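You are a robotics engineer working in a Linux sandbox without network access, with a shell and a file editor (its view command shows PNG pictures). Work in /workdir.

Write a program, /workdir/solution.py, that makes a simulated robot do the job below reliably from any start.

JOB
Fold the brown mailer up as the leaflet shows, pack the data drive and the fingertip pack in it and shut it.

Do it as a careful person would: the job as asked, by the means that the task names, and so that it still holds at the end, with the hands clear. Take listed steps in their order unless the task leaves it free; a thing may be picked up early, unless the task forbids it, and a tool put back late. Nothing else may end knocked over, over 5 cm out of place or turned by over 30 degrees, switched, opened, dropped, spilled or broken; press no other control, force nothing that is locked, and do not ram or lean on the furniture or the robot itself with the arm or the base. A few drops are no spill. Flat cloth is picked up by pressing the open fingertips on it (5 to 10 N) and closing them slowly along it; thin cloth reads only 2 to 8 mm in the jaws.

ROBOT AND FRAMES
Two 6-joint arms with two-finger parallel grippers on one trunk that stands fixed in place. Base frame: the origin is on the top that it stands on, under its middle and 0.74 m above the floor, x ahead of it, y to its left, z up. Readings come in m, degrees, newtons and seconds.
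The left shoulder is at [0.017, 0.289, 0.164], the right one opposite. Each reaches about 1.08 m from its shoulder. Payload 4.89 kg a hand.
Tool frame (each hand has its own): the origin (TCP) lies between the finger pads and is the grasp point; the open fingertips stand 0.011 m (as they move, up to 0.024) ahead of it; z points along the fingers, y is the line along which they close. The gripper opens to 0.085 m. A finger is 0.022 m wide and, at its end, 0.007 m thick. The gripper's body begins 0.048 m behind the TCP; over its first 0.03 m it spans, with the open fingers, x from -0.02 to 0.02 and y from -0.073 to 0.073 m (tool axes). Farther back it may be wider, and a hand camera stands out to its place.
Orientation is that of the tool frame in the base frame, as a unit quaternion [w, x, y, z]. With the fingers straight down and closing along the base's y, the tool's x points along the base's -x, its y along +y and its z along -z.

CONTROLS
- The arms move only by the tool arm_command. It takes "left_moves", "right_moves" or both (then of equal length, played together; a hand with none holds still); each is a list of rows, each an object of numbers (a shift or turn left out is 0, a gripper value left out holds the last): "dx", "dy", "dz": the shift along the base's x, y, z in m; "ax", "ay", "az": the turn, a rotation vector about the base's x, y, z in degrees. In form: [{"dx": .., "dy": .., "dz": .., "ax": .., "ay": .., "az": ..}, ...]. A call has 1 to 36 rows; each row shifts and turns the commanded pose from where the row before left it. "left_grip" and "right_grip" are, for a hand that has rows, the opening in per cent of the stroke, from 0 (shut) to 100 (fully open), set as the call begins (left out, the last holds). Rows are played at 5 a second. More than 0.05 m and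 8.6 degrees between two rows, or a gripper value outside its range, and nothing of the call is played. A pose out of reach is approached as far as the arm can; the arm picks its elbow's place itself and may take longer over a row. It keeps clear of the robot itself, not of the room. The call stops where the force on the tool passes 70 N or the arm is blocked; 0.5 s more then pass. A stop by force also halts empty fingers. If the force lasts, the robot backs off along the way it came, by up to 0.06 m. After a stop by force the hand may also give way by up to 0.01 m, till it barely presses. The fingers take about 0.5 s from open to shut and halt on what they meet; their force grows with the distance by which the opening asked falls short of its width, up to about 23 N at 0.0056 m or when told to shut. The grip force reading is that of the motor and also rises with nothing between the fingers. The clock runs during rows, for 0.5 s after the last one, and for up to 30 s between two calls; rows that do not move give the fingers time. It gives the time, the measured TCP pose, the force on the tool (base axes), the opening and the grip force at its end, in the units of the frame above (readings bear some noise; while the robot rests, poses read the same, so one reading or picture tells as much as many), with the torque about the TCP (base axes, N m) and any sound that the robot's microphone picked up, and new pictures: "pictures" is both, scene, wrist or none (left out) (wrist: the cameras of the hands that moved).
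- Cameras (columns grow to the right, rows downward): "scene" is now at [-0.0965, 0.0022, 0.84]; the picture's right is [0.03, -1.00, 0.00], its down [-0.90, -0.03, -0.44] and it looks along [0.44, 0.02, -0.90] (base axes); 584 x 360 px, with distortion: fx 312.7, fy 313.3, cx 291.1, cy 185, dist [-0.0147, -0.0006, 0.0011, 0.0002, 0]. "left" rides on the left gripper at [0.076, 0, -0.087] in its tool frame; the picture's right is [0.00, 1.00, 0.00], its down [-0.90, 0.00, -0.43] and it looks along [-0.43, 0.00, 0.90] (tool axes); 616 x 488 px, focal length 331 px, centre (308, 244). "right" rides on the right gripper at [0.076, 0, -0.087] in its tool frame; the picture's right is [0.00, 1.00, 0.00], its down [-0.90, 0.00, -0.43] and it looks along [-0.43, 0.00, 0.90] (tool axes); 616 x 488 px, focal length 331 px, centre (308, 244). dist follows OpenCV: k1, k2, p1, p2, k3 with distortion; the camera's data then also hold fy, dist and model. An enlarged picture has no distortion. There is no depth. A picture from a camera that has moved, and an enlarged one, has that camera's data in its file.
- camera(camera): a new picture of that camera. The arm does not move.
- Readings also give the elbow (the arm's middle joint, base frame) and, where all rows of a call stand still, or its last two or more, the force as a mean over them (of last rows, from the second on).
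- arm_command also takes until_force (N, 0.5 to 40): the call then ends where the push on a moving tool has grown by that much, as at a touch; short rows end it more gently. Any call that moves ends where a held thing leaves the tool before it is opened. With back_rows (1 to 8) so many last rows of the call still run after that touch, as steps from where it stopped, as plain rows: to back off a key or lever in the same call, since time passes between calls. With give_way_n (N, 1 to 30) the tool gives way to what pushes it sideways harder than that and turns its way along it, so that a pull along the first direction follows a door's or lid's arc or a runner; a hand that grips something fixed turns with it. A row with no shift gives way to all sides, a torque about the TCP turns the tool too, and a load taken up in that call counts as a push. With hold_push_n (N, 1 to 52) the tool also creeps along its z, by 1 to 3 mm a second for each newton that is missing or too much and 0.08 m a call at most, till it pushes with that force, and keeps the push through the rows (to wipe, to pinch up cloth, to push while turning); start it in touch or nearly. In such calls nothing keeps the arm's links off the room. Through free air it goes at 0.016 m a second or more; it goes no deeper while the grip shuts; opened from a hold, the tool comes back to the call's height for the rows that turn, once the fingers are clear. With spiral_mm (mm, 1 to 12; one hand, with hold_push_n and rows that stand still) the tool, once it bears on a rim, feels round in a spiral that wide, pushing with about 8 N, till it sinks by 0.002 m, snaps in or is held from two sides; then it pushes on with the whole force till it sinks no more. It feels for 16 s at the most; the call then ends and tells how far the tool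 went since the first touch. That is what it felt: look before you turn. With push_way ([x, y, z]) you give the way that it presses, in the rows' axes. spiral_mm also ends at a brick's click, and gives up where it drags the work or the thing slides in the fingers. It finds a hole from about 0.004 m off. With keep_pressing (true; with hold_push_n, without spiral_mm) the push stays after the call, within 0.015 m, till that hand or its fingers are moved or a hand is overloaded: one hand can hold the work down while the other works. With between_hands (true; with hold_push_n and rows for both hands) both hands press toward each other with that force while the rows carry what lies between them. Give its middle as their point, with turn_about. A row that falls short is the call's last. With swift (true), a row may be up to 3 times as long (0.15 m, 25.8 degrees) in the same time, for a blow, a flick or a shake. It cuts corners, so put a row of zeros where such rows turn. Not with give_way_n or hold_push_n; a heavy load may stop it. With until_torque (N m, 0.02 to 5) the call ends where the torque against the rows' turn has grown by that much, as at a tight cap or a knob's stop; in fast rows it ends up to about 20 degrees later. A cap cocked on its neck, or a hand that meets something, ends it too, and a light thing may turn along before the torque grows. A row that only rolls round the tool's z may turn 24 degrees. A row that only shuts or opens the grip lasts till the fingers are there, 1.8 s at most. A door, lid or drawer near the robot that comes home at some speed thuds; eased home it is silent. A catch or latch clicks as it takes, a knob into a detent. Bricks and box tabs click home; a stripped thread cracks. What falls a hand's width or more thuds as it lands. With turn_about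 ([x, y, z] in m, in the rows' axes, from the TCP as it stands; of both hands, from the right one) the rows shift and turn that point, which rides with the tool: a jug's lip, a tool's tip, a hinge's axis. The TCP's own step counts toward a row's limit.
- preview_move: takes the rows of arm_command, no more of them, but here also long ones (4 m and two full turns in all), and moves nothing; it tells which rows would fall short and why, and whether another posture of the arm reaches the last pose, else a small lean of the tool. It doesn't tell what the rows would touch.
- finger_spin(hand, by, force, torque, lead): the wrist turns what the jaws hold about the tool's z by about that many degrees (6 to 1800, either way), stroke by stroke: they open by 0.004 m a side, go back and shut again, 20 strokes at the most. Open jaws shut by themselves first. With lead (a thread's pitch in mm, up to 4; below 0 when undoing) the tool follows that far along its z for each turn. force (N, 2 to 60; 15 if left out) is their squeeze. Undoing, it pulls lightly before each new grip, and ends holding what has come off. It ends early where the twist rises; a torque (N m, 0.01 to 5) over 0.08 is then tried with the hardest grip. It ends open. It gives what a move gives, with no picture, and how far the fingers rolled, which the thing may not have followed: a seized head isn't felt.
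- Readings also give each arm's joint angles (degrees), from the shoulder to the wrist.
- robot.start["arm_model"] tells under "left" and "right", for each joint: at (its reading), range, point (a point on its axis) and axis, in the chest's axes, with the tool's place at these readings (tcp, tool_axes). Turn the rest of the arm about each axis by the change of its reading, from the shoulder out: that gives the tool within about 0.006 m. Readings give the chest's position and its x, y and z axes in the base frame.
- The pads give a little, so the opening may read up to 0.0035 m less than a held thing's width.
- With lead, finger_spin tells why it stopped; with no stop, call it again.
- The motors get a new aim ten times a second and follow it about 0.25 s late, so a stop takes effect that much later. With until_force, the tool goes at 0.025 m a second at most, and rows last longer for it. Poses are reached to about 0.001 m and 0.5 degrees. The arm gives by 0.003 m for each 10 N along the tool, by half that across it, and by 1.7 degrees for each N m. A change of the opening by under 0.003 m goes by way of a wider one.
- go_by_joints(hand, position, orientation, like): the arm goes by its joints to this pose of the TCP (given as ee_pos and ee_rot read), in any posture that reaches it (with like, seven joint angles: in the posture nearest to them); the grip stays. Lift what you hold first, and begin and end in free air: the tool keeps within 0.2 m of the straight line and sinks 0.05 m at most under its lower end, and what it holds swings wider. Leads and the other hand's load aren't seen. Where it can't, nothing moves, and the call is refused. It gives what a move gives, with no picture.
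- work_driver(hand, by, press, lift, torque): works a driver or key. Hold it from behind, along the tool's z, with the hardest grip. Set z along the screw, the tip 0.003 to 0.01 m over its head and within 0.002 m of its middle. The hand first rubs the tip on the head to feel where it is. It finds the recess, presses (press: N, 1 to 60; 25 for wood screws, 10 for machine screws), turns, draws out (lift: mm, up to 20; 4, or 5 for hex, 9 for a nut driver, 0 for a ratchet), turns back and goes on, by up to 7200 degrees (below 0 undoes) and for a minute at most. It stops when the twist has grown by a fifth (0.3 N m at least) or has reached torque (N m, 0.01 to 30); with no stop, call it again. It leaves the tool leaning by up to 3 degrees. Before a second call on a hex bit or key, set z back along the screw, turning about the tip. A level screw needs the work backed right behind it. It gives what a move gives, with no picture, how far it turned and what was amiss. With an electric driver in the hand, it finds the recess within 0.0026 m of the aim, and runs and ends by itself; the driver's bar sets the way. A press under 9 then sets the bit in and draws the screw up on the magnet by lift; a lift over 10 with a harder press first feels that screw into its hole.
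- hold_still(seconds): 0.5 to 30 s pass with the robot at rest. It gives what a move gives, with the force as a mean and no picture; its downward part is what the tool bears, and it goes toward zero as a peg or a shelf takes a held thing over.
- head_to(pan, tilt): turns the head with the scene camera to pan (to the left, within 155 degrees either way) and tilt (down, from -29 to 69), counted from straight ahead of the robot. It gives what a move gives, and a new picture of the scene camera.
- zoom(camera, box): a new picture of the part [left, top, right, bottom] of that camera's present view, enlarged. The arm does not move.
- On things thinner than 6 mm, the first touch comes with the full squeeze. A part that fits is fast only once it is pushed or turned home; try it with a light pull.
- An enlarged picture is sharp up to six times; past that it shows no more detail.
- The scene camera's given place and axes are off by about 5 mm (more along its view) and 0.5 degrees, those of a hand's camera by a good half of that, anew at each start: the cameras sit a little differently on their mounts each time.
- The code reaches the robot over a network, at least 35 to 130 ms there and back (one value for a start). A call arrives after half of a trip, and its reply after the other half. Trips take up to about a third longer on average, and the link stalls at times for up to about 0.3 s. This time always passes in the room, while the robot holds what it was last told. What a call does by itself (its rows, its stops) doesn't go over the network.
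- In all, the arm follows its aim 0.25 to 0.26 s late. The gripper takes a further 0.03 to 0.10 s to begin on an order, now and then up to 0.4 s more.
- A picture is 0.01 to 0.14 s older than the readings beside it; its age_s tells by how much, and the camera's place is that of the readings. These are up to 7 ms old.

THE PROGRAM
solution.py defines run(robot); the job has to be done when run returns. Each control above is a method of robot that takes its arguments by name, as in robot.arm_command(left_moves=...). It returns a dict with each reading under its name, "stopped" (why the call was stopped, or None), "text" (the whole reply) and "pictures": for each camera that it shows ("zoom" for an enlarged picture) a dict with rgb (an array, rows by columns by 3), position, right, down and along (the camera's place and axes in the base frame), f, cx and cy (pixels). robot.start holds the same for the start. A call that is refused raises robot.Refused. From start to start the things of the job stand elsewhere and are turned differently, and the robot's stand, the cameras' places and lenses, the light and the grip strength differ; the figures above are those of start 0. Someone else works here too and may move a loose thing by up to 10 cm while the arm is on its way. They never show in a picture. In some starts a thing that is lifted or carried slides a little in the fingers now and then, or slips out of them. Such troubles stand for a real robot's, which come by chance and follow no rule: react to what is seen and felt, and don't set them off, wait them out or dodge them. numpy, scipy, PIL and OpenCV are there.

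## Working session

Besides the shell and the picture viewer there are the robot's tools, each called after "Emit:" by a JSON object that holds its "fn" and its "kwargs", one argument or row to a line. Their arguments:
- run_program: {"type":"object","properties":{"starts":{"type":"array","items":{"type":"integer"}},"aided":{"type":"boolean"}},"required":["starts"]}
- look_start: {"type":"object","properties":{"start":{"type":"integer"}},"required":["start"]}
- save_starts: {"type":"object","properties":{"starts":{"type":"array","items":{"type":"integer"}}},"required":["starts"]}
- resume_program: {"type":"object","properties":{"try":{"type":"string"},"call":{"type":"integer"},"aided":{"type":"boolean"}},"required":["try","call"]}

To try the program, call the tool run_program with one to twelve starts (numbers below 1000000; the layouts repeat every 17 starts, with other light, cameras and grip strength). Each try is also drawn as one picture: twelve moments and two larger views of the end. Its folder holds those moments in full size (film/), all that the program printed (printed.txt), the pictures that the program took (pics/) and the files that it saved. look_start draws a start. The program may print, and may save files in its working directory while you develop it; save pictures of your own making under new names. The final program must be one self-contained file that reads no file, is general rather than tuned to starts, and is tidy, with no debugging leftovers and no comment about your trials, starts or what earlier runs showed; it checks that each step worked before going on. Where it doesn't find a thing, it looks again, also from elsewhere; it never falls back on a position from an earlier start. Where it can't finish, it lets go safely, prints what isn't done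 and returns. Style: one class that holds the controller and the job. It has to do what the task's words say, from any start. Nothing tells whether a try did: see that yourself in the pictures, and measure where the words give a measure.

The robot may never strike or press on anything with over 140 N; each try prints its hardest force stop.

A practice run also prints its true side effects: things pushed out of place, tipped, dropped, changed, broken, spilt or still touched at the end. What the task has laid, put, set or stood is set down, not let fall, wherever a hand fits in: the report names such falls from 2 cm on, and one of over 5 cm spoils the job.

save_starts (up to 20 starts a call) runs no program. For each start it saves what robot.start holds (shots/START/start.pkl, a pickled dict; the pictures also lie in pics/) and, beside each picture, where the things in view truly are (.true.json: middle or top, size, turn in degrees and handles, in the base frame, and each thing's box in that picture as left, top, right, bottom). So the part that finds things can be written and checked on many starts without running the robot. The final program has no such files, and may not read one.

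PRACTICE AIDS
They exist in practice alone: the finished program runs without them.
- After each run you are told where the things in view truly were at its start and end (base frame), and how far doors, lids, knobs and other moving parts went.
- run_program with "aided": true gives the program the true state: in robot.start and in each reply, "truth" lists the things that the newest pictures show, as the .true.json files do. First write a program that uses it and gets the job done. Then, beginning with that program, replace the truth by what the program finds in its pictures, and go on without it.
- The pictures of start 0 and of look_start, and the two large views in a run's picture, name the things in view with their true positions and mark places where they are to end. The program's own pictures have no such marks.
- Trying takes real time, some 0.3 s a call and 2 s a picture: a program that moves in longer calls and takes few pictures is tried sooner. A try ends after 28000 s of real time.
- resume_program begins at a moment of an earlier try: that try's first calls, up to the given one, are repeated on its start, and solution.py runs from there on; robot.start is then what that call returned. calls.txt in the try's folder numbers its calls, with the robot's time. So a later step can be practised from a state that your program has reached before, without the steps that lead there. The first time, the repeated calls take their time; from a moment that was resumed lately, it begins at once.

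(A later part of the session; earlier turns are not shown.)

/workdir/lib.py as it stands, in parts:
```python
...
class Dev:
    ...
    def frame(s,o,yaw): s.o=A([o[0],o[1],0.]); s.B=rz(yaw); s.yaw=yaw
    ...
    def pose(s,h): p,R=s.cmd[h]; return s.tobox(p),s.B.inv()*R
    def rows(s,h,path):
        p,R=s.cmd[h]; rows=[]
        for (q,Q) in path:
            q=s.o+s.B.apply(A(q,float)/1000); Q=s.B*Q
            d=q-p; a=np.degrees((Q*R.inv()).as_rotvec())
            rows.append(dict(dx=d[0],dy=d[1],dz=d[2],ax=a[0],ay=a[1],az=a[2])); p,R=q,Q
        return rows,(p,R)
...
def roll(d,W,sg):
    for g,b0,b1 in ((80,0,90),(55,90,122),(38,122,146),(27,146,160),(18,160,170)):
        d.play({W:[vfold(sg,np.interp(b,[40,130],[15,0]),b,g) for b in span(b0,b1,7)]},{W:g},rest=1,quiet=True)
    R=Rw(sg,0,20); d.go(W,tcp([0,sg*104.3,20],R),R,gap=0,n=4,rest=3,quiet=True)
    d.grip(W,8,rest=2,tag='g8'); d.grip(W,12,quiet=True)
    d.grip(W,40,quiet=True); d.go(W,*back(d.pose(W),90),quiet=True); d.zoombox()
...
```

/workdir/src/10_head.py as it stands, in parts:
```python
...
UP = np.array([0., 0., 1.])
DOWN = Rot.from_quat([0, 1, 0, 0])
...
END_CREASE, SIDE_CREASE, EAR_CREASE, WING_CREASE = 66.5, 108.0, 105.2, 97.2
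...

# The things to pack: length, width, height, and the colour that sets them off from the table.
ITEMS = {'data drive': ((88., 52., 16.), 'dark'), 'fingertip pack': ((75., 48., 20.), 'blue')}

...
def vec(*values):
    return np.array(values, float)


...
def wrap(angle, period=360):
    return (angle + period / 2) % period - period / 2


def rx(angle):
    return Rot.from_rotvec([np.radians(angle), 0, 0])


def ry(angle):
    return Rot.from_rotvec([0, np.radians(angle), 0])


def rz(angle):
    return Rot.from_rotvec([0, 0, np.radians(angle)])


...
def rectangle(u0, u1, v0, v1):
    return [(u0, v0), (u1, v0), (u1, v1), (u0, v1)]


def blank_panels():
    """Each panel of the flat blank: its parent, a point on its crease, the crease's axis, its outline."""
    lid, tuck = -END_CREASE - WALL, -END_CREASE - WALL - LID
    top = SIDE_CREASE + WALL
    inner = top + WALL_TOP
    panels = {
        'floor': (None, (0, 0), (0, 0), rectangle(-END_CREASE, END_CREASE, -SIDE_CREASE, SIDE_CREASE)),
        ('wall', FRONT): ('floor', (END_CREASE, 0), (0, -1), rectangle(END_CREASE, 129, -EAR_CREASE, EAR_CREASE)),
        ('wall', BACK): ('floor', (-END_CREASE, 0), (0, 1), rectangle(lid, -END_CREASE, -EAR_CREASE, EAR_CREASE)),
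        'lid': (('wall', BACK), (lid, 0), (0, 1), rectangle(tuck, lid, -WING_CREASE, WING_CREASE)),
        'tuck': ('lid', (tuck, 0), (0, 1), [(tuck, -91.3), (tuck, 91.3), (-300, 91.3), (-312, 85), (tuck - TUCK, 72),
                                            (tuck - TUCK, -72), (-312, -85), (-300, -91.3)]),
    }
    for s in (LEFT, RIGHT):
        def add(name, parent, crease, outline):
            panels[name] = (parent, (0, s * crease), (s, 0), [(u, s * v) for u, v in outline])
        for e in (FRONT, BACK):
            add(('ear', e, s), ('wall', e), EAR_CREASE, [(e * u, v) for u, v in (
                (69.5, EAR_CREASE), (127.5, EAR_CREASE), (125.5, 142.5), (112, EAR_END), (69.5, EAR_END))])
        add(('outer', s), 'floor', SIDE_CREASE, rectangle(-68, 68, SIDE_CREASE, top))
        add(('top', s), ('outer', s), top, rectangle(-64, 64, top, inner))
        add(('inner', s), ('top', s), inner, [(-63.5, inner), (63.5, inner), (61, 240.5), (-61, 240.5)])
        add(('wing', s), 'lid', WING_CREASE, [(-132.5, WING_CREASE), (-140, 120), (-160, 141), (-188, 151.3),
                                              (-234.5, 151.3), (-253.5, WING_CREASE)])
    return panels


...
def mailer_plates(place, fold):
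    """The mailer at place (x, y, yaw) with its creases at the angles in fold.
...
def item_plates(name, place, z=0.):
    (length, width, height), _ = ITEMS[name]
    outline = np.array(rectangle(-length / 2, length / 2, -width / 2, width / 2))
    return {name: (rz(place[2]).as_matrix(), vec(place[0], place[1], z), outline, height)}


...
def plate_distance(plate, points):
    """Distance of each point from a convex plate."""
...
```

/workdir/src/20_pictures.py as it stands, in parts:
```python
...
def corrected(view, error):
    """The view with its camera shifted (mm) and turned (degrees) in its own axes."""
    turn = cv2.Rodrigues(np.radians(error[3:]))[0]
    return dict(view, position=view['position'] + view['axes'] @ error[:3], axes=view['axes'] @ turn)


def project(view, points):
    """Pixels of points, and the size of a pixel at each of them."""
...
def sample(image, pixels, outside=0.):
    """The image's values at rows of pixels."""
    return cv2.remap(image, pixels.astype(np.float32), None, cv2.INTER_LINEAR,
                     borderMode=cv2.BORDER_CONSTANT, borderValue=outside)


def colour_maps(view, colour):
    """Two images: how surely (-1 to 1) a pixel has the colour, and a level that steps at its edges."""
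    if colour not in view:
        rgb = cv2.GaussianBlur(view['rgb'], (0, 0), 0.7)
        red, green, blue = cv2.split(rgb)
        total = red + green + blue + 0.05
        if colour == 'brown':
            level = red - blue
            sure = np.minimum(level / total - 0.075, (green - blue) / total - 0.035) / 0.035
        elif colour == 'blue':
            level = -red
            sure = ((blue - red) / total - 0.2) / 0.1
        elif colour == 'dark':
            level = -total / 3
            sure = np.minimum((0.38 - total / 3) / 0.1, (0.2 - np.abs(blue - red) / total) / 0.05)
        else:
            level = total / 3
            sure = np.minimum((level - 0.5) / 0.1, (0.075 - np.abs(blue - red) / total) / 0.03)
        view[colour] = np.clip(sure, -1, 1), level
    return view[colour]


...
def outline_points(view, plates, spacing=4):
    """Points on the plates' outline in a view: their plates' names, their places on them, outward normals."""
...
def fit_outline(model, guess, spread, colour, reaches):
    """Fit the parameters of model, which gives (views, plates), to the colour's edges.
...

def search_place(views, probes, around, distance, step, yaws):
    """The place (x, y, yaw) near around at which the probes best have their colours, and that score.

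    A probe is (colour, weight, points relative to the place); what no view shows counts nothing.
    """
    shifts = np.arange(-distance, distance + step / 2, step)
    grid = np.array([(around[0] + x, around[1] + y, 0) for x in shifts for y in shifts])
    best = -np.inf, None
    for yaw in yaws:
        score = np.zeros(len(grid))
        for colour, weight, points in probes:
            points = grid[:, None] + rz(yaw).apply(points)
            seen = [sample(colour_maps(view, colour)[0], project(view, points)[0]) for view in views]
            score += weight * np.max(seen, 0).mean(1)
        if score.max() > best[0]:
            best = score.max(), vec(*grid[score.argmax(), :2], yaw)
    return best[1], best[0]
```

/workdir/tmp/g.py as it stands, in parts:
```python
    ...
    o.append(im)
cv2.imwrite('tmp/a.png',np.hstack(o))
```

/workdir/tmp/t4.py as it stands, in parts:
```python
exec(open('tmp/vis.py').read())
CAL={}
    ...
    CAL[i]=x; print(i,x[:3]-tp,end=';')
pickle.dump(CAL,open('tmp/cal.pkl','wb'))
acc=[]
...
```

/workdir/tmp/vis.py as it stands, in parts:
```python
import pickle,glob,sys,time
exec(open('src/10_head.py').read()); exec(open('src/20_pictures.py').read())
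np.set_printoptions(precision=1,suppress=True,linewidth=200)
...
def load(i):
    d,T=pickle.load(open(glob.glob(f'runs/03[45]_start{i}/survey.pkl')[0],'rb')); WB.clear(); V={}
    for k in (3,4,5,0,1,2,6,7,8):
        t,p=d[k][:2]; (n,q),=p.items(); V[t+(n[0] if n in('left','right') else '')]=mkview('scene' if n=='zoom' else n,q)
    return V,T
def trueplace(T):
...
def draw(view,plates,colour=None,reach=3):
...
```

```bash
cd /workdir; python - <<'E'
import re
s=open('src/10_head.py').read()
s=s.replace("""[(-132.5, WING_CREASE), (-140, 120), (-160, 141), (-188, 151.3),
                                              (-234.5, 151.3), (-253.5, WING_CREASE)]""","""[(-132.5, WING_CREASE), (-141, 117), (-160, 135), (-188, 151),
                                              (-233.5, 151), (-253, WING_CREASE)]""")
open('src/10_head.py','w').write(s)
s=open('src/20_pictures.py').read()
i=s.index('def search_place')
s=s[:i]+'''def search_place(views, probes, xs, ys, yaws):
    """The place (x, y, yaw) where one of the views best shows the probes' colours, and that score.

    A probe is (colour, weight, points relative to the place); what lies outside a picture counts nothing.
    """
    def scores(view, grid, yaw, share=slice(None)):
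        return sum(weight * sample(colour_maps(view, colour)[0],
                                   project(view, grid[:, None] + rz(yaw).apply(points[share]))[0]).mean(1)
                   for colour, weight, points in probes)

    grid = np.array([(x, y, 0) for x in xs for y in ys], float)
    best = None, -np.inf
    for view in views:
        rough = sum(scores(view, grid, yaw, slice(i % 7, None, 7)) for i, yaw in enumerate(yaws[::len(yaws) // 9]))
        likely = grid[np.argsort(-rough)[:400]]
        for yaw in yaws:
            score = scores(view, likely, yaw)
            if score.max() > best[1]:
                best = vec(*likely[score.argmax(), :2], yaw), score.max()
    return best


def ring(length, width, z):
    """Points round a rectangle."""
    corners = np.array(rectangle(-length / 2, length / 2, -width / 2, width / 2))
    return np.array([(*(a + (b - a) * f), z) for a, b in zip(corners, np.roll(corners, -1, 0))
                     for f in np.arange(8) / 8])


def item_probes(name):
    (length, width, height), colour = ITEMS[name]
    return [(colour, 0.5, ring(length - 10, width - 9, height)),
            (colour, -0.5, ring(length + 30, width + 30, height / 2))]


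def mailer_probes(view, place, fold):
    """Points that are card, and points just outside the outline as this view sees it."""
    plates = mailer_plates(place, fold)
    inside, outside = [], []
    for name, (local, normal) in outline_points(view, plates, spacing=15).items():
        points = local @ plates[name][0].T + plates[name][1]
        outward = 10 * normal @ view['axes'][:, :2].T
        inside.append(points - outward)
        outside.append(points + outward)
    return [('brown', weight, rz(-place[2]).apply(np.vstack(points) - vec(*place[:2], 0)))
            for weight, points in ((0.5, inside), (-0.5, outside))]


def table_edge(view):
    """The x of the table's front edge."""
    xs, ys = np.arange(250., 600), np.arange(-450., 450, 10)
    pixels = project(view, np.array([[(x, y, 0) for x in xs] for y in ys]))[0]
    table, level = (sample(image, pixels, np.nan) for image in colour_maps(view, 'table'))
    drop = np.nan_to_num((level[:, :-4] - level[:, 4:]) * (np.roll(table, 6, 1)[:, :-4] > 0))
    return xs[np.clip(drop, 0, None).sum(0).argmax()] + 2


'''
open('src/20_pictures.py','w').write(s)
E
cat > tmp/t5.py <<'E'
exec(open('tmp/vis.py').read())
CAL=pickle.load(open('tmp/cal.pkl','rb')); cams=['scene','left','right']
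EE=[.44,.445,.438,.335,.439,.389,.386,.394,.38,.446,.388,.338,.43,.396,.389,.433,.379]
for i in CAL:
    V,T=load(i); x=CAL[i]; tp=trueplace(T); t0=time.time()
    p,sc=search_place([V['Z']],mailer_probes(V['Z'],(280,0,0),{}),np.arange(100,450,10),np.arange(-300,301,10),np.arange(-180,180,4))
    o=f'{i} box {p-tp} {sc:.2f} {time.time()-t0:.1f}s'
    V={n:corrected(v,x[3+6*cams.index(v['camera']):][:6]) for n,v in V.items()}
    o+=f" E {table_edge(V['Z']):.0f} {table_edge(V['Al']):.0f} ({EE[i-17]})"
    for n in ITEMS:
        t=T[n]; tp=vec(t['centre'][0]*1000,t['centre'][1]*1000,t['yaw']); t0=time.time(); o+=' |'
        res={k:search_place([v],item_probes(n),np.arange(-60,430,6),np.arange(-660,661,6),np.arange(-90,90,10)) for k,v in V.items() if k!='S'}
        good={k:r for k,r in res.items() if np.linalg.norm(r[0][:2]-tp[:2])<25}; bad=max([r[1] for k,r in res.items() if k not in good]+[0])
        o+=' '+','.join(f'{k}{r[1]:.2f}' for k,r in good.items())+f' bad {bad:.2f}'
        k=max(res,key=lambda k:res[k][1])
        y,q=fit_outline(lambda y:([V[k] for k in good],item_plates(n,y)),res[k][0],[20,20,20],ITEMS[n][1],(8,4,3)); e=y-tp; e[2]=wrap(e[2],180)
        o+=f' {e} {q:.2f} {time.time()-t0:.0f}s'
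    print(o.replace('0.','.'))
E
python tmp/t5.py
```

```text
17 box [ 1.4 -6.9 -1.4] .92 .9s E 438 437 (.44) | Ar.70 bad .73 [-25.  397.  -86.] .00 3s | Z.75,Al1.00,Bl.82,SA.85,Cl.66 bad .46 [-1.7 -.3 -.1] .78 3s
18 box [-9.   1.7  2.3] .70 .8s E 439 439 (.445) | Z.84,Ar.80 bad .75 [ .4 -1.1 -.1] .54 2s | Al.96,Bl.60,SA.85,Cl.83 bad .45 [-.5  .6  .1] .88 2s
19 box [-8.   4.9  1.9] .82 .7s E 439 439 (.438) | Z.74,Ar.64 bad .71 [ 1.4 -3.3  .3] .49 2s | Z.94,Al.94,Bl.69,Br.34,SA.82,Cl.66 bad .31 [-.   .9  .4] .88 2s
20 box [ 5.8  3.9 -2. ] .72 .8s E 337 338 (.335) | Z.80,Ar.54 bad .77 [-1.5 -4.4  .5] .50 2s | Z.46,Al.90,Bl.57,SA.86,Cl.42 bad .23 [  2.6 -12.9  -.8] .34 3s
21 box [-16.8   2.4   2. ] .80 .8s E 437 438 (.439) | Z.98,SA.76 bad .73 [-2.2 -2.3 -.5] .64 2s | SA.77,Cl.74 bad .23 [-.9  .2  .1] .87 2s
22 box [ 2.7 -1.1 -1.8] .81 1.0s E 387 388 (.389) | Z.84,Ar.71,Cr.94 bad .71 [-2.5  1.1  .3] .67 2s | Z.78,Al.97,Bl.95,SA.87,Cl.96 bad .23 [-.6  2.1  .3] .90 2sTraceback (most recent call last):
  File "/workdir/tmp/t5.py", line 16, in <module>
    y,q=fit_outline(lambda y:([V[k] for k in good],item_plates(n,y)),res[k][0],[20,20,20],ITEMS[n][1],(8,4,3)); e=y-tp; e[2]=wrap(e[2],180)
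        ~~~~~~~~~~~^^^^^^^^^^^^^^^^^^^^^^^^^^^^^^^^^^^^^^^^^^^^^^^^^^^^^^^^^^^^^^^^^^^^^^^^^^^^^^^^^^^^^^^^^^^
  File "<string>", line 140, in fit_outline
    return func(*args, **kwargs)
    vector_fun = VectorFunction(
        fun_wrapped,
    ...<6 lines>...
        workers=workers
    )
    self._update_fun()
    ~~~~~~~~~~~~~~~~^^
    self.f = self.fun_wrapped(xp_copy(self.x))
             ~~~~~~~~~~~~~~~~^^^^^^^^^^^^^^^^^
    return np.atleast_1d(self.fun(x))
                         ~~~~~~~~^^^
    return self.f(x, *self.args, **self.kwargs)
           ~~~~~~^^^^^^^^^^^^^^^^^^^^^^^^^^^^^^
  File "<string>", line 137, in softened
  File "<string>", line 134, in errors
ValueError: need at least one array to concatenate
```

```bash
cd /workdir; cat > tmp/t6.py <<'E'
exec(open('tmp/vis.py').read())
CAL=pickle.load(open('tmp/cal.pkl','rb')); cams=['scene','left','right']; rows=[]
for i in CAL:
    V,T=load(i); x=CAL[i]
    V={n:corrected(v,x[3+6*cams.index(v['camera']):][:6]) for n,v in V.items()}
    t=T['data drive']; tp=vec(t['centre'][0]*1000,t['centre'][1]*1000,t['yaw']); col=[]
    for k in ('Z','SA','Ar','Br','Cr'):
        U,W=np.meshgrid(np.arange(-56,56),np.arange(-75,75),indexing='ij')
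        P=rz(tp[2]).apply(np.c_[W.ravel(),-U.ravel(),U.ravel()*0+16])+[tp[0],tp[1],0]
        col.append(np.clip(sample(V[k]['rgb'],project(V[k],P)[0].reshape(*U.shape,2))*200,0,255).astype(np.uint8)[::1,:,::-1])
    rows.append(np.hstack(col))
rows.append(rows[0]*0)
cv2.imwrite('tmp/a.png',np.hstack([np.vstack(rows[:9]),np.vstack(rows[9:])]))
E
python tmp/t6.py
```

```text
(no output)
```

View /workdir/tmp/a.png

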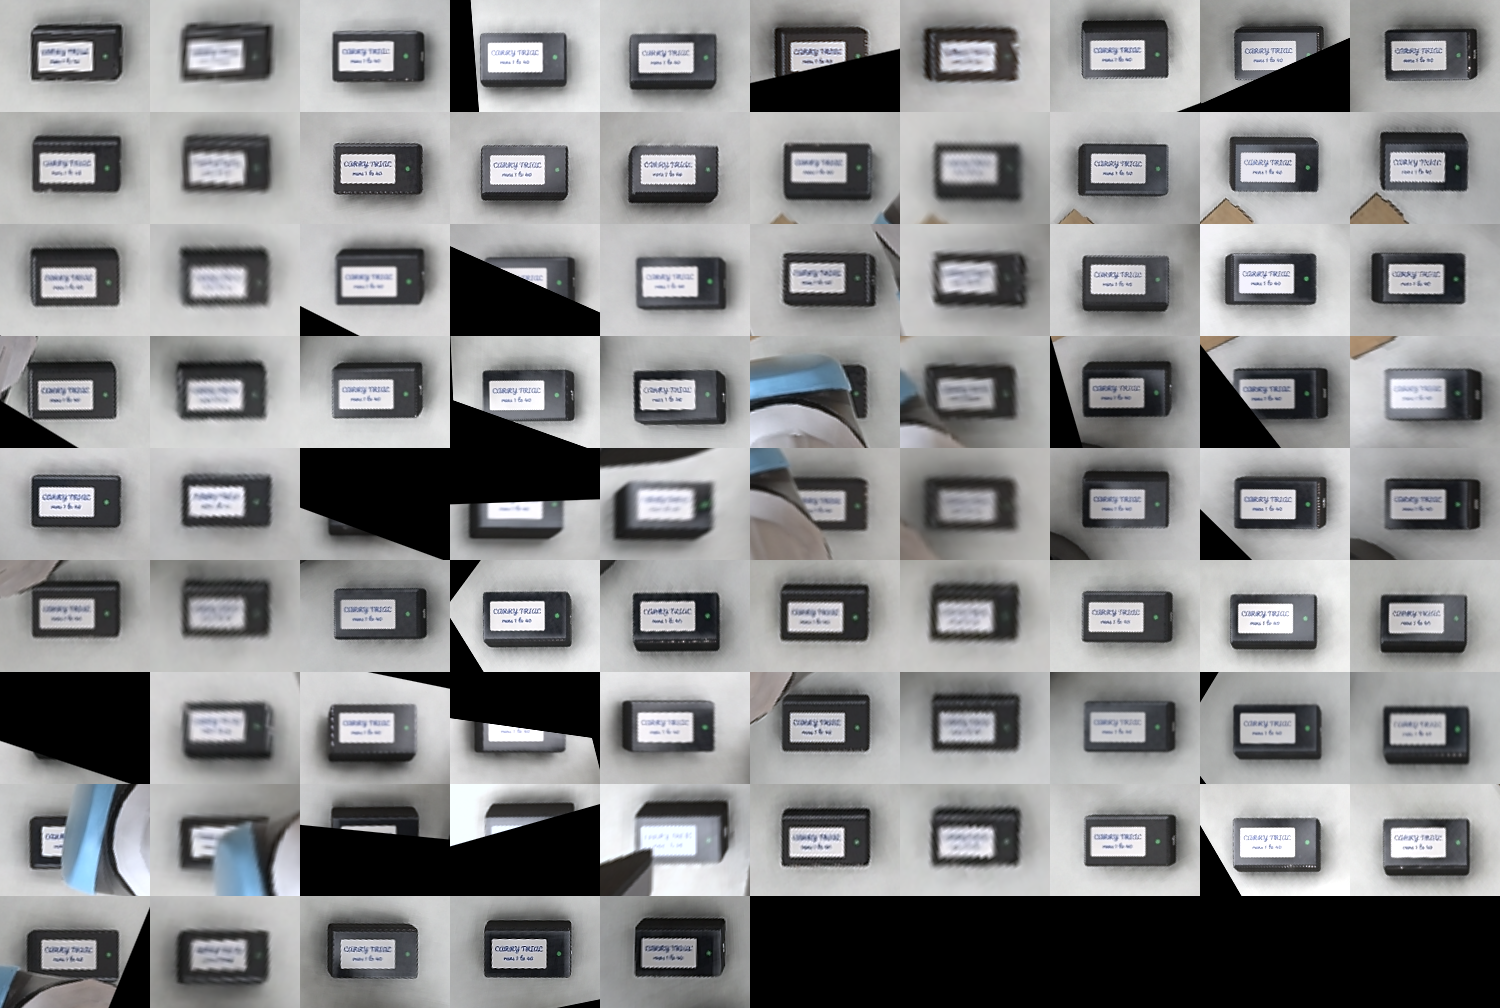

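```bash
cd /workdir; python - <<'E'
s=open('src/20_pictures.py').read()
s=s.replace("""            level = -total / 3
            sure = np.minimum((0.38 - total / 3) / 0.1, (0.2 - np.abs(blue - red) / total) / 0.05)
""","""            level = -np.maximum(red, blue)
            bright = cv2.blur(cv2.dilate(cv2.blur(np.maximum(red, blue), (5, 5)), np.ones((61, 61))), (21, 21))
            sure = (0.6 + level / np.maximum(bright, 0.5)) / 0.08
""")
s=s.replace("""    A probe is (colour, weight, points relative to the place); what lies outside a picture counts nothing.
    \"\"\"
    def scores(view, grid, yaw, share=slice(None)):
        return sum(weight * sample(colour_maps(view, colour)[0],
                                   project(view, grid[:, None] + rz(yaw).apply(points[share]))[0]).mean(1)
                   for colour, weight, points in probes)
""","""    A probe is (colour, 1 to have it or -1 not to, points relative to the place). The score, -1 to 1, is
    midway between the probes' mean and the worst of them; what lies outside a picture counts nothing.
    \"\"\"
    def scores(view, grid, yaw, share=slice(None)):
        each = [sign * sample(colour_maps(view, colour)[0],
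                              project(view, grid[:, None] + rz(yaw).apply(points[share]))[0]).mean(1)
                for colour, sign, points in probes]
        return (np.mean(each, 0) + np.min(each, 0)) / 2
""")
s=s.replace("""    return [(colour, 0.5, ring(length - 10, width - 9, height)),
            (colour, -0.5, ring(length + 30, width + 30, height / 2))]""","""    around = ring(length + 30, width + 30, height / 2)
    probes = [(colour, 1, ring(length - 9, width - 9, height)), (colour, -1, around), ('bright', 1, around)]
    if colour == 'dark':
        probes.append(('bright', 1, ring(30, 22, height)))
    return probes""")
s=s.replace("""            level = total / 3
            sure = np.minimum((level - 0.5) / 0.1, (0.075 - np.abs(blue - red) / total) / 0.03)""","""            level = red
            sure = (red - 0.5) / 0.1""")
s=s.replace("""    return [('brown', weight, rz(-place[2]).apply(np.vstack(points) - vec(*place[:2], 0)))
            for weight, points in ((0.5, inside), (-0.5, outside))]""","""    return [('brown', sign, rz(-place[2]).apply(np.vstack(points) - vec(*place[:2], 0)))
            for sign, points in ((1, inside), (-1, outside))]""")
s=s.replace("""    table, level = (sample(image, pixels, np.nan) for image in colour_maps(view, 'table'))
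    drop = np.nan_to_num((level[:, :-4] - level[:, 4:]) * (np.roll(table, 6, 1)[:, :-4] > 0))
    return xs[np.clip(drop, 0, None).sum(0).argmax()] + 2""","""    level = sample(colour_maps(view, 'bright')[1], pixels, np.nan)
    drop = np.nan_to_num(level[:, :-4] - level[:, 4:])
    return xs[np.clip(drop, 0, None).sum(0).argmax()] + 2""")
open('src/20_pictures.py','w').write(s)
s=open('tmp/t5.py').read()
s=s.replace("        k=max(res","        if not good: continue\n        k=max(res").replace("[V[k] for k in good]","[V[k]]")
open('tmp/t5.py','w').write(s)
E
python tmp/t5.py | sed 's/box \[[^]]*\]//; s/ [0-9.]*s//g'
```

```text
17  .89 E 438 437 (.44) | Z.88,Ar.98,Br.79,SA.88,Cr.99 bad .56 [ 3.4 -2.2  .2] .72 | Z.65,Al1.00,Bl.78,SA.77,Cl.56 bad .30 [-1.4 -.9 -.1] 1.00
18  .57 E 439 439 (.445) | Z.98,Ar1.00,Br.96,SA.97,Cr.92 bad .28 [ 1.1  2.4 -.3] .59 | Z.38,Al.56,Bl.54,SA.48,Cl.64 bad .15 [.2 .7 .1] .95
19  .75 E 439 439 (.438) | Z.88,Ar.91,Br.50,SA.94,Cr.93 bad .45 [ 1.5 -3.1  . ] .57 | Z.92,Al.94,Bl.59,SA.73,Cl.60 bad .22 [.1 .1 .2] 1.00
20  .66 E 337 339 (.335) | Z.83,Ar.84,Br.79,SA.85,Cr1.00 bad .44 [3.  .1 .5] .57 | Z.25,Al.88,Bl.46,SA.70 bad .15 [-1.8 -.7  .1] .97
21  .75 E 437 438 (.439) | Z.99,Br.64,SA.99,Cl.51,Cr.86 bad .28 [-2.5 -1.  -.6] .62 | SA.69,Cl.71 bad .14 [-.3 -.1 -.1] 1.00
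22  .77 E 387 388 (.389) | Z.95,Ar.90,Br.95,SA.69,Cr.97 bad .62 [ 2.9 -.1  .5] .61 | Z.69,Al.95,Bl.94,SA.78,Cl.84 bad .15 [-1.1  1.6  .2] 1.00
23  .87 E 389 389 (.386) | Ar.91,Br.54,SA.94,Cr.98 bad .68 [ 5.6 -.   .7] .59 | Z.26,Al.98,Bl.75,Br.28,SA.84,Cl.40 bad .18 [-.5 -.4  .4] .98
24  .85 E 388 389 (.394) | Z.70,Ar.38,Cr.65 bad .65 [-1.2  3.3 -.6] .36 | Z.90,Al.93,Bl.70,SA.81,Cl.73 bad .15 [-1.4 -.   .4] .98
25  .88 E 387 387 (.38) | Z.77,Ar.89,Br.93,SA.74,Cr.90 bad .62 [ 1.3 -1.5 -.1] .70 | Z.28,Al1.00,Bl.88,SA.96,Cl.51 bad .44 [-2.5 -.5  .5] 1.00
26  .91 E 438 439 (.446) | Z.60,Ar.92,Br.66,SA.98,Cr.95 bad .54 [-1.5  .6 -1. ] .73 | Z.69,Al.71,Bl.21,SA.89,Cl.36 bad .15 [-.7  1.9  .4] .97
27  .87 E 389 389 (.388) | Z.94,Ar.95,Br.97,SA.89,Cr.93 bad .44 [ 2.4 -1.5 -.1] .50 | Z.72,Al.89,Bl.67,SA.86,Cl.50 bad .14 [.  .3 .3] .98
28  .84 E 338 339 (.338) | Z.94,Ar1.00,Br.99,SA.86,Cr1.00 bad .57 [ .   2.  -.2] .57 | Z.74,SA.55,Cl.27 bad .16 [-1.  -.2  .5] .77
29  .77 E 438 438 (.43) | Ar.86,Br.69,Cr.66 bad .69 [1.7 1.4 .5] .39 | Z.54,Al.94,Bl.95,SA.89,Cl.43 bad .42 [-.7  1.6  .4] .98
30  .89 E 388 389 (.396) | Z.60,Ar.82,Br.97,Cr.96 bad .65 [ 3.4  .3 -.8] .46 | Z.85,Al.97,Bl.82,SA.69,Cl.77 bad .14 [-1.   .9 -.5] 1.00
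31  .84 E 388 389 (.389) | Z.96,Ar.95,Br1.00,SA.95,Cr.94 bad .47 [ 2.9 -3.3 -.1] .70 | Z.96,Al.98,Bl.69,SA.74,Cl.71 bad .17 [-.6 -1.1 -. ] .98
32  .88 E 438 439 (.433) | Z.95,Ar.97,Br.99,SA.78,Cr.99 bad .57 [ 4.1 -1.2 -.2] .64 | Z.75,Al.91,Bl.93,SA.85,Cl.64 bad .40 [1.5 1.8 .2] 1.00
33  .81 E 388 389 (.379) | Z.96,Ar.99,Br.92,SA.99,Cr1.00 bad .61 [ 5.  -1.3  .1] .81 | Z.57,Al.92,Bl.63,SA.87,Cl.55 bad .15 [-.9  .1  .1] .97
```

```bash
cd /workdir; cat > tmp/t7.py <<'E'
exec(open('tmp/vis.py').read())
CAL=pickle.load(open('tmp/cal.pkl','rb')); cams=['scene','left','right']; rows=[]
for i in (17,19,22,23,25,27,28,31,32,33):
    V,T=load(i); x=CAL[i]
    V={n:corrected(v,x[3+6*cams.index(v['camera']):][:6]) for n,v in V.items()}
    t=T['data drive']; tp=vec(t['centre'][0]*1000,t['centre'][1]*1000,t['yaw'])
    def model(y): return [V[k] for k in ('Z','Ar','Br','Cr')],{'d':(rz(y[2]).as_matrix(),vec(y[0],y[1],0),np.array(rectangle(-44,44,-26,26))*y[3:5],16*y[5])}
    y,q=fit_outline(model,[*tp,1,1,1],[20,20,20,.1,.1,.3],'dark',(6,3,3)); print(i,y[:3]-tp,y[3:]*[88,52,16],round(q,2))
    cv2.imwrite('tmp/o_1.png',draw(V['Cr'],model(y)[1],'dark'))
E
python tmp/t7.py
```

```text
17 [ 2.8 -1.8 -0.6] [88. 52. 16.] 0.43
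19 [-0.1  1.1  1.3] [88. 52. 16.] 0.39
22 [-2.   2.6  0.4] [88. 52. 16.] 0.39
23 [4.7 1.1 2.3] [88. 52. 16.] 0.39
25 [ 1.6 -1.2 -0.6] [88. 52. 16.] 0.41
27 [ 0.4  1.6 -0.2] [88. 52. 16.] 0.4
28 [-1.3 -1.1 -0.6] [88. 52. 16.] 0.48
31 [-0.7 -1.7 -0.8] [88. 52. 16.] 0.43
32 [-2.   1.2 -0.1] [88. 52. 16.] 0.46
33 [ 3.9 -1.2  0.3] [88. 52. 16.] 0.39
```

```bash
cd /workdir; cat > tmp/t7.py <<'E'
exec(open('tmp/vis.py').read())
CAL=pickle.load(open('tmp/cal.pkl','rb')); cams=['scene','left','right']; rows=[]
for size in ((88,52,16),(84,48,16),(82,48,15),(85,49,14)):
  o=[]
  for i in (17,19,22,23,25,27,28,31,32,33):
    V,T=load(i); x=CAL[i]
    V={n:corrected(v,x[3+6*cams.index(v['camera']):][:6]) for n,v in V.items()}
    t=T['data drive']; tp=vec(t['centre'][0]*1000,t['centre'][1]*1000,t['yaw']); ITEMS['data drive']=(size,'dark')
    def model(y): return [V[k] for k in ('Cr',)],item_plates('data drive',y)
    y,q=fit_outline(model,tp,[20,20,20],'dark',(6,3,3)); o.append([*(y-tp),q*100])
    if size[0]==88 and i==23:
        im=draw(V['Cr'],model(y)[1],'dark'); c=project(V['Cr'],vec(tp[0],tp[1],8))[0].astype(int); cv2.imwrite('tmp/a.png',cv2.resize(im[max(c[1]-80,0):c[1]+80,c[0]-80:c[0]+80],None,fx=4,fy=4,interpolation=cv2.INTER_NEAREST))
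  print(size,np.mean(o,0),np.std(o,0))
E
python tmp/t7.py
```

```text
(88, 52, 16) [ 3.4 -1.2 -0.1 67.6] [ 2.   1.6  0.4 11.2]
(84, 48, 16) [ 1.5 -1.5 -0.2 65.3] [ 1.1  1.2  0.4 13.5]
(82, 48, 15) [ 0.3 -0.9 -0.  57.8] [1.1 1.  0.2 9. ]
(85, 49, 14) [ 0.6 -0.8 -0.  68.9] [ 1.1  0.8  0.3 12.4]
```

View /workdir/tmp/a.png

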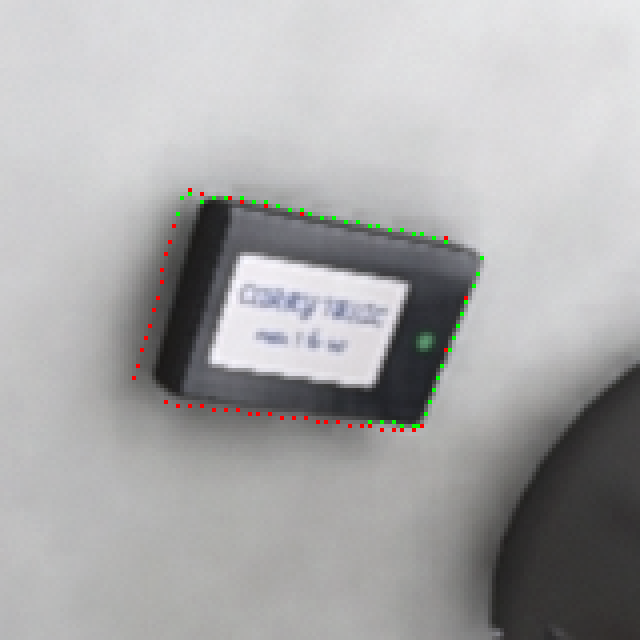

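```bash
cd /workdir
python - <<'E'
s=open('src/10_head.py').read()
s=s.replace("""# The things to pack: length, width, height, and the colour that sets them off from the table.
ITEMS = {'data drive': ((88., 52., 16.), 'dark'), 'fingertip pack': ((75., 48., 20.), 'blue')}""",
"""# The things to pack: length, width and height inside any bevel, their colour, and their width in the jaws.
ITEMS = {'data drive': ((85., 49., 15.), 'dark', 52.), 'fingertip pack': ((75., 48., 20.), 'blue', 48.)}""")
s=s.replace("(length, width, height), _ = ITEMS[name]","length, width, height = ITEMS[name][0]")
open('src/10_head.py','w').write(s)
s=open('src/20_pictures.py').read()
s=s.replace("(length, width, height), colour = ITEMS[name]","(length, width, height), colour, _ = ITEMS[name]")
open('src/20_pictures.py','w').write(s)
E
cat > src/30_arm.py <<'E'
# ---------------------------------------------------------------- arm and gripper

def tip_reach(gap):
    """How far the fingertips stand ahead of the TCP."""
    return float(np.interp(gap, [0, 20, 40, 60, 75, 85], [23.8, 23.8, 22.3, 18.9, 14.6, 11]))


def tip_corners(turn, gap=0):
    return turn.apply([(a * 11, b * (gap / 2 + 7), tip_reach(gap)) for a in (1, -1) for b in (1, -1)])


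def with_tip_at(point, turn, gap=0):
    return np.asarray(point, float) - turn.apply(tip_reach(gap) * UP), turn


def touching(point, normal, turn, gap=0):
    """The pose whose fingertips, centred over point, just touch the plane there with this outer normal."""
    corners, normal = tip_corners(turn, gap), np.asarray(normal, float)
    middle = corners.mean(0)
    return np.asarray(point, float) - middle - normal * ((corners - middle) @ normal).min(), turn


def pointing(along, x):
    """The tool's rotation from the way that its fingers point and, roughly, its x axis."""
    along, x = np.asarray(along, float) / np.linalg.norm(along), np.asarray(x, float)
    x = x - along * (x @ along)
    x /= np.linalg.norm(x)
    return Rot.from_matrix(np.c_[x, np.cross(along, x), along])


def leaning(hand, forward=0, outward=0, yaw=90):
    """Fingers down, wrist leant forward and outward; the camera is behind at yaw 0 and outside at 90."""
    return ry(forward) * rx(-hand * outward) * rz(-hand * yaw) * DOWN


def shifted(pose, *shift):
    return pose[0] + vec(*shift), pose[1]


def withdrawn(pose, distance):
    return pose[0] - pose[1].apply(distance * UP), pose[1]


def hinged(pose, point, turn):
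    return point + turn.apply(pose[0] - point), turn * pose[1]


def line(start, end, step=40, count=None):
    twist = (end[1] * start[1].inv()).as_rotvec()
    count = count or int(max(np.linalg.norm(end[0] - start[0]) / step, np.degrees(np.linalg.norm(twist)) / 7.5)) + 1
    return [(start[0] + (end[0] - start[0]) * f, Rot.from_rotvec(twist * f) * start[1])
            for f in np.arange(1, count + 1) / count]


def wrist_frame(hand, pose):
    """Shoulder, wrist, and the arm's plane (ahead, aside, down the wrist's link) for a pose in the base frame."""
    along = pose[1].apply(UP)
    shoulder, wrist = vec(60, 420 * hand, 164), pose[0] - 242 * along
    x, y, _ = wrist - shoulder
    pan = np.arctan2(y, x) + hand * np.arcsin(134 / max(np.hypot(x, y), 134))
    ahead, aside = vec(np.cos(pan), np.sin(pan), 0), hand * vec(np.sin(pan), -np.cos(pan), 0)
    pitch = np.arctan2(-along @ ahead, -along[2])
    return shoulder, wrist, ahead, aside, ahead * np.cos(pitch) - UP * np.sin(pitch)


def wrist_roll(hand, pose):
    """The last joint's angle, about the tool's z."""
    link, (x, _, along) = wrist_frame(hand, pose)[-1], pose[1].as_matrix().T
    return np.degrees(np.arctan2(np.cross(x, link) @ along, -link @ x))


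def swing(hand, start, end, count=None):
    """A straight path in the base frame that turns the tool the way that keeps its last joint in range."""
    a, b = start[1].apply(UP), end[1].apply(UP)
    tilt = np.cross(a, b)
    tilt *= np.arctan2(np.linalg.norm(tilt), a @ b) / (np.linalg.norm(tilt) + 1e-9)
    first, last = wrist_roll(hand, start), wrist_roll(hand, end)
    turning = np.degrees(np.linalg.norm(tilt)) + abs(last - first)
    count = count or int(max(np.linalg.norm(end[0] - start[0]) / 40, turning / 7)) + 1
    path = []
    for f in np.arange(1, count + 1) / count:
        position, turn = start[0] + (end[0] - start[0]) * f, Rot.from_rotvec(tilt * f) * start[1]
        path.append((position, turn * rz(first + (last - first) * f - wrist_roll(hand, (position, turn)))))
    return path


def arm_spheres(hand, pose, gap):
    """Spheres (x, y, z, radius) that cover the upper arm, the lower arm, the gripper and its fingers.

    None where the pose, in the base frame, is beyond the joints' range.
    """
    shoulder, wrist, ahead, aside, link = wrist_frame(hand, pose)
    along = pose[1].apply(UP)
    cuff = wrist - 100 * link - 134 * aside
    out = cuff - shoulder
    bend = np.arccos(np.clip((out @ out - 425 ** 2 - 392 ** 2) / (2 * 425 * 392), -1, 1))
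    lift = np.arctan2(out @ ahead, out[2]) - np.arctan2(392 * np.sin(bend), 425 + 392 * np.cos(bend))
    nod = np.degrees(lift + bend - np.arctan2(-link[2], link @ ahead))
    if not (np.hypot(*(wrist - shoulder)[:2]) > 150 and 15 < np.degrees(bend) < 156 and -60 < nod < 265
            and abs(along @ aside) < 0.97 and abs(wrist_roll(hand, pose)) < 170):
        return None
    upper = ahead * np.sin(lift) + UP * np.cos(lift)
    elbow = shoulder + 425 * upper

    def rods(*rods):
        return np.vstack([np.c_[np.linspace(a, b, count), np.full(count, radius)] for a, b, radius, count in rods])

    def on_tool(*point):
        return pose[0] + pose[1].apply(point)

    tip, half = tip_reach(gap), gap / 2
    return (rods((shoulder - 140 * UP, shoulder + 20 * UP, 68, 4), (shoulder + 38 * aside, shoulder + 158 * aside, 60, 4),
                 (shoulder + 138 * aside, elbow + 138 * aside, 52, 10), (elbow + 27 * aside, elbow + 147 * aside, 55, 3)),
            rods((elbow, cuff, 40, 11), (cuff - 13 * aside, cuff + 127 * aside, 40, 5),
                 (wrist - 110 * link, wrist + 10 * link, 40, 4)),
            rods((wrist - 20 * along, on_tool(0, 0, -105), 40, 6), (on_tool(0, -50, -75), on_tool(0, 50, -75), 20, 5),
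                 (on_tool(80, 0, -98), on_tool(45, 0, -112), 21, 2), (on_tool(-42, 0, -92), on_tool(-42, 0, -110), 20, 2)),
            rods(*[(on_tool(0, s * (half + 4), tip - 10), on_tool(0, s * (half + 22), tip - 50), 11, 4) for s in (1, -1)]))


def sphere_gap(some, others):
    return (np.linalg.norm(some[:, None, :3] - others[:, :3], axis=-1) - some[:, 3:] - others[:, 3]).min()


MAST = np.c_[np.linspace([0, 0, 0], [0, 0, 800], 21), np.r_[52, np.full(20, 42)]]


def clearance(hand, pose, gap, other, plates, load=None):
    """The least room (mm) that an arm has beyond its margins; below 0 where the pose won't do.

    other are the spheres of the other arm, load those of a carried thing in the tool's frame.
    """
    spheres = arm_spheres(hand, pose, gap)
    if spheres is None:
        return -100
    upper, lower, body, fingers = spheres
    if load is not None:
        fingers = np.vstack([fingers, np.c_[pose[0] + pose[1].apply(load[:, :3]), load[:, 3]]])
    tool, arm = np.vstack([body, fingers]), np.vstack([upper[4:], lower, body])
    room = min(sphere_gap(np.vstack([lower[11:], body]), upper[:-3]) - 18, sphere_gap(fingers, upper) - 10,
               sphere_gap(arm, MAST) - 5, sphere_gap(fingers, MAST) - 3, (arm[:, 2] - arm[:, 3]).min() - 10,
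               sphere_gap(np.vstack([arm, tool]), other) - 22)
    for plate in plates:
        if room > 0:
            room = min(room, (plate_distance(plate, arm[:, :3]) - arm[:, 3]).min() - 6,
                       (plate_distance(plate, fingers[:, :3]) - fingers[:, 3]).min())
    return room


E
cat > tmp/t8.py <<'E'
import time
for f in ('10_head','20_pictures','30_arm'): exec(open(f'src/{f}.py').read())
np.set_printoptions(precision=0,suppress=True,linewidth=200)
L=[((298,-397,86),(193,295,-58)),((294,-283,77),(216,434,-118)),((295,-452,24),(318,262,113)),((236,-417,20),(130,278,111)),((60,-160,110),(237,571,-157)),((226,-377,58),(207,379,145)),((245,-449,-172),(162,283,-114)),((82,-269,-84),(288,357,-80)),((203,-366,-79),(166,289,148)),((257,-428,-24),(127,248,-178)),((251,-317,-144),(199,273,-169)),((241,-348,160),(40,245,109)),((153,-307,-16),(187,296,29)),((196,-360,-24),(233,412,-20)),((272,-331,65),(284,338,-145)),((227,-351,53),(200,316,-92)),((276,-390,60),(190,277,-52))]
fold={('wall',1):90,('wall',-1):90}
for s in (1,-1): fold.update({('ear',1,s):90,('ear',-1,s):90,('outer',s):90,('top',s):90,('inner',s):90})
box=(275,0,0); PL=mailer_plates(box,fold); tall=[PL[k] for k in ('lid','tuck',('wing',1),('wing',-1))]
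PARK=[(420,300,260),(520,450,330),(450,120,420),(330,620,330),(600,200,400)]
def other(h,p): return np.vstack(arm_spheres(-h,(vec(p[0],-h*p[1],p[2]),leaning(-h)),85))
def grasp(place,z,lean,cam): return touching((place[0],place[1],z),UP,rz(place[2])*ry(lean)*rz(cam)*DOWN,52)
if __name__=='__main__':
  for h in (1,-1):
    for cam in (0,180):
        print('place',h,cam,[(l,[int(min(clearance(h,shifted(grasp((275-6,v,0),6,l,cam),0,0,dz),58,other(h,PARK[1]),tall) for dz in (0,40,80))) for v in (35,-35)]) for l in (0,10,15,20,25,30,35)])
  for i,its in enumerate(L):
    o=f'{i}:'
    for it in its:
        o+=' |'
        for h in (1,-1):
            for cam in (0,180):
                ok=[l for l in range(0,61,5) if any(min(clearance(h,withdrawn(grasp((it[0],it[1],it[2]+a),3,l,cam),dz),75,other(h,p),PL.values()) for dz in (0,50))>0 for a in (0,180) for p in PARK)]
                if ok: o+=f" {'L' if h>0 else 'R'}{cam}:{ok[0]}-{ok[-1]}"
    print(o)
E
time python tmp/t8.py
```

```text
place 1 0 [(0, [-12, -12]), (10, [-26, -26]), (15, [-14, -14]), (20, [-2, -2]), (25, [9, 9]), (30, [21, 21]), (35, [34, 34])]
place 1 180 [(0, [-8, -8]), (10, [-1, -6]), (15, [12, 12]), (20, [30, 31]), (25, [42, 42]), (30, [42, 42]), (35, [32, 32])]
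place -1 0 [(0, [-12, -12]), (10, [-26, -26]), (15, [-14, -14]), (20, [-2, -2]), (25, [9, 9]), (30, [21, 21]), (35, [34, 34])]
place -1 180 [(0, [-8, -8]), (10, [-6, -1]), (15, [12, 12]), (20, [31, 30]), (25, [42, 42]), (30, [42, 42]), (35, [32, 32])]
0: | L0:15-45 L180:15-45 R0:30-60 R180:30-45 | L0:20-60 L180:20-45 R0:0-10 R180:0-10
1: | L0:0-50 L180:0-35 R0:5-50 R180:5-35 | L0:40-60
2: | L0:15-30 L180:15-30 R0:10-60 R180:10-45 | L0:0-60 L180:0-45 R0:0-55 R180:0-45
3: | L0:25-60 L180:25-45 R0:25-60 R180:25-45 | L0:25-30
4: | R0:5-10 R180:5-5 | L0:10-60 L180:10-45
5: | L0:20-50 L180:20-45 R0:30-60 R180:30-45 | L0:30-60 L180:30-45 R0:25-60 R180:25-45
6: | R0:20-60 R180:20-45 | L0:35-45 L180:35-45
7: | R0:25-35 R180:25-35 | L0:20-60 L180:20-45 R0:10-45 R180:10-45
8: | | L0:25-60 L180:25-35 R0:0-60 R180:0-45
9: | R0:15-60 R180:15-25 | L0:40-60 R0:25-60 R180:10-45
10: | L0:5-60 L180:5-45 R0:15-60 R180:15-45 | L0:20-60 R0:0-60 R180:0-45
11: | L0:25-30 L180:25-30 R0:20-60 | L0:20-50 L180:20-25
12: | L0:45-50 L180:45-45 R0:50-60 | L0:45-60 R0:0-40 R180:0-40
13: | R0:40-60 | L0:25-60 L180:25-45 R0:25-60 R180:25-45
14: | L0:5-55 L180:5-45 R0:15-60 R180:15-45 | L0:10-60 L180:10-25 R0:10-20 R180:10-20
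15: | L0:15-55 L180:15-45 R0:25-60 R180:25-45 | R0:10-10 R180:10-10
16: | L0:15-55 L180:15-45 R0:20-60 R180:20-45 | L0:20-35 L180:20-35 R0:0-10 R180:0-10
real	1m16.605s
user	1m13.309s
sys	0m0.301s
```

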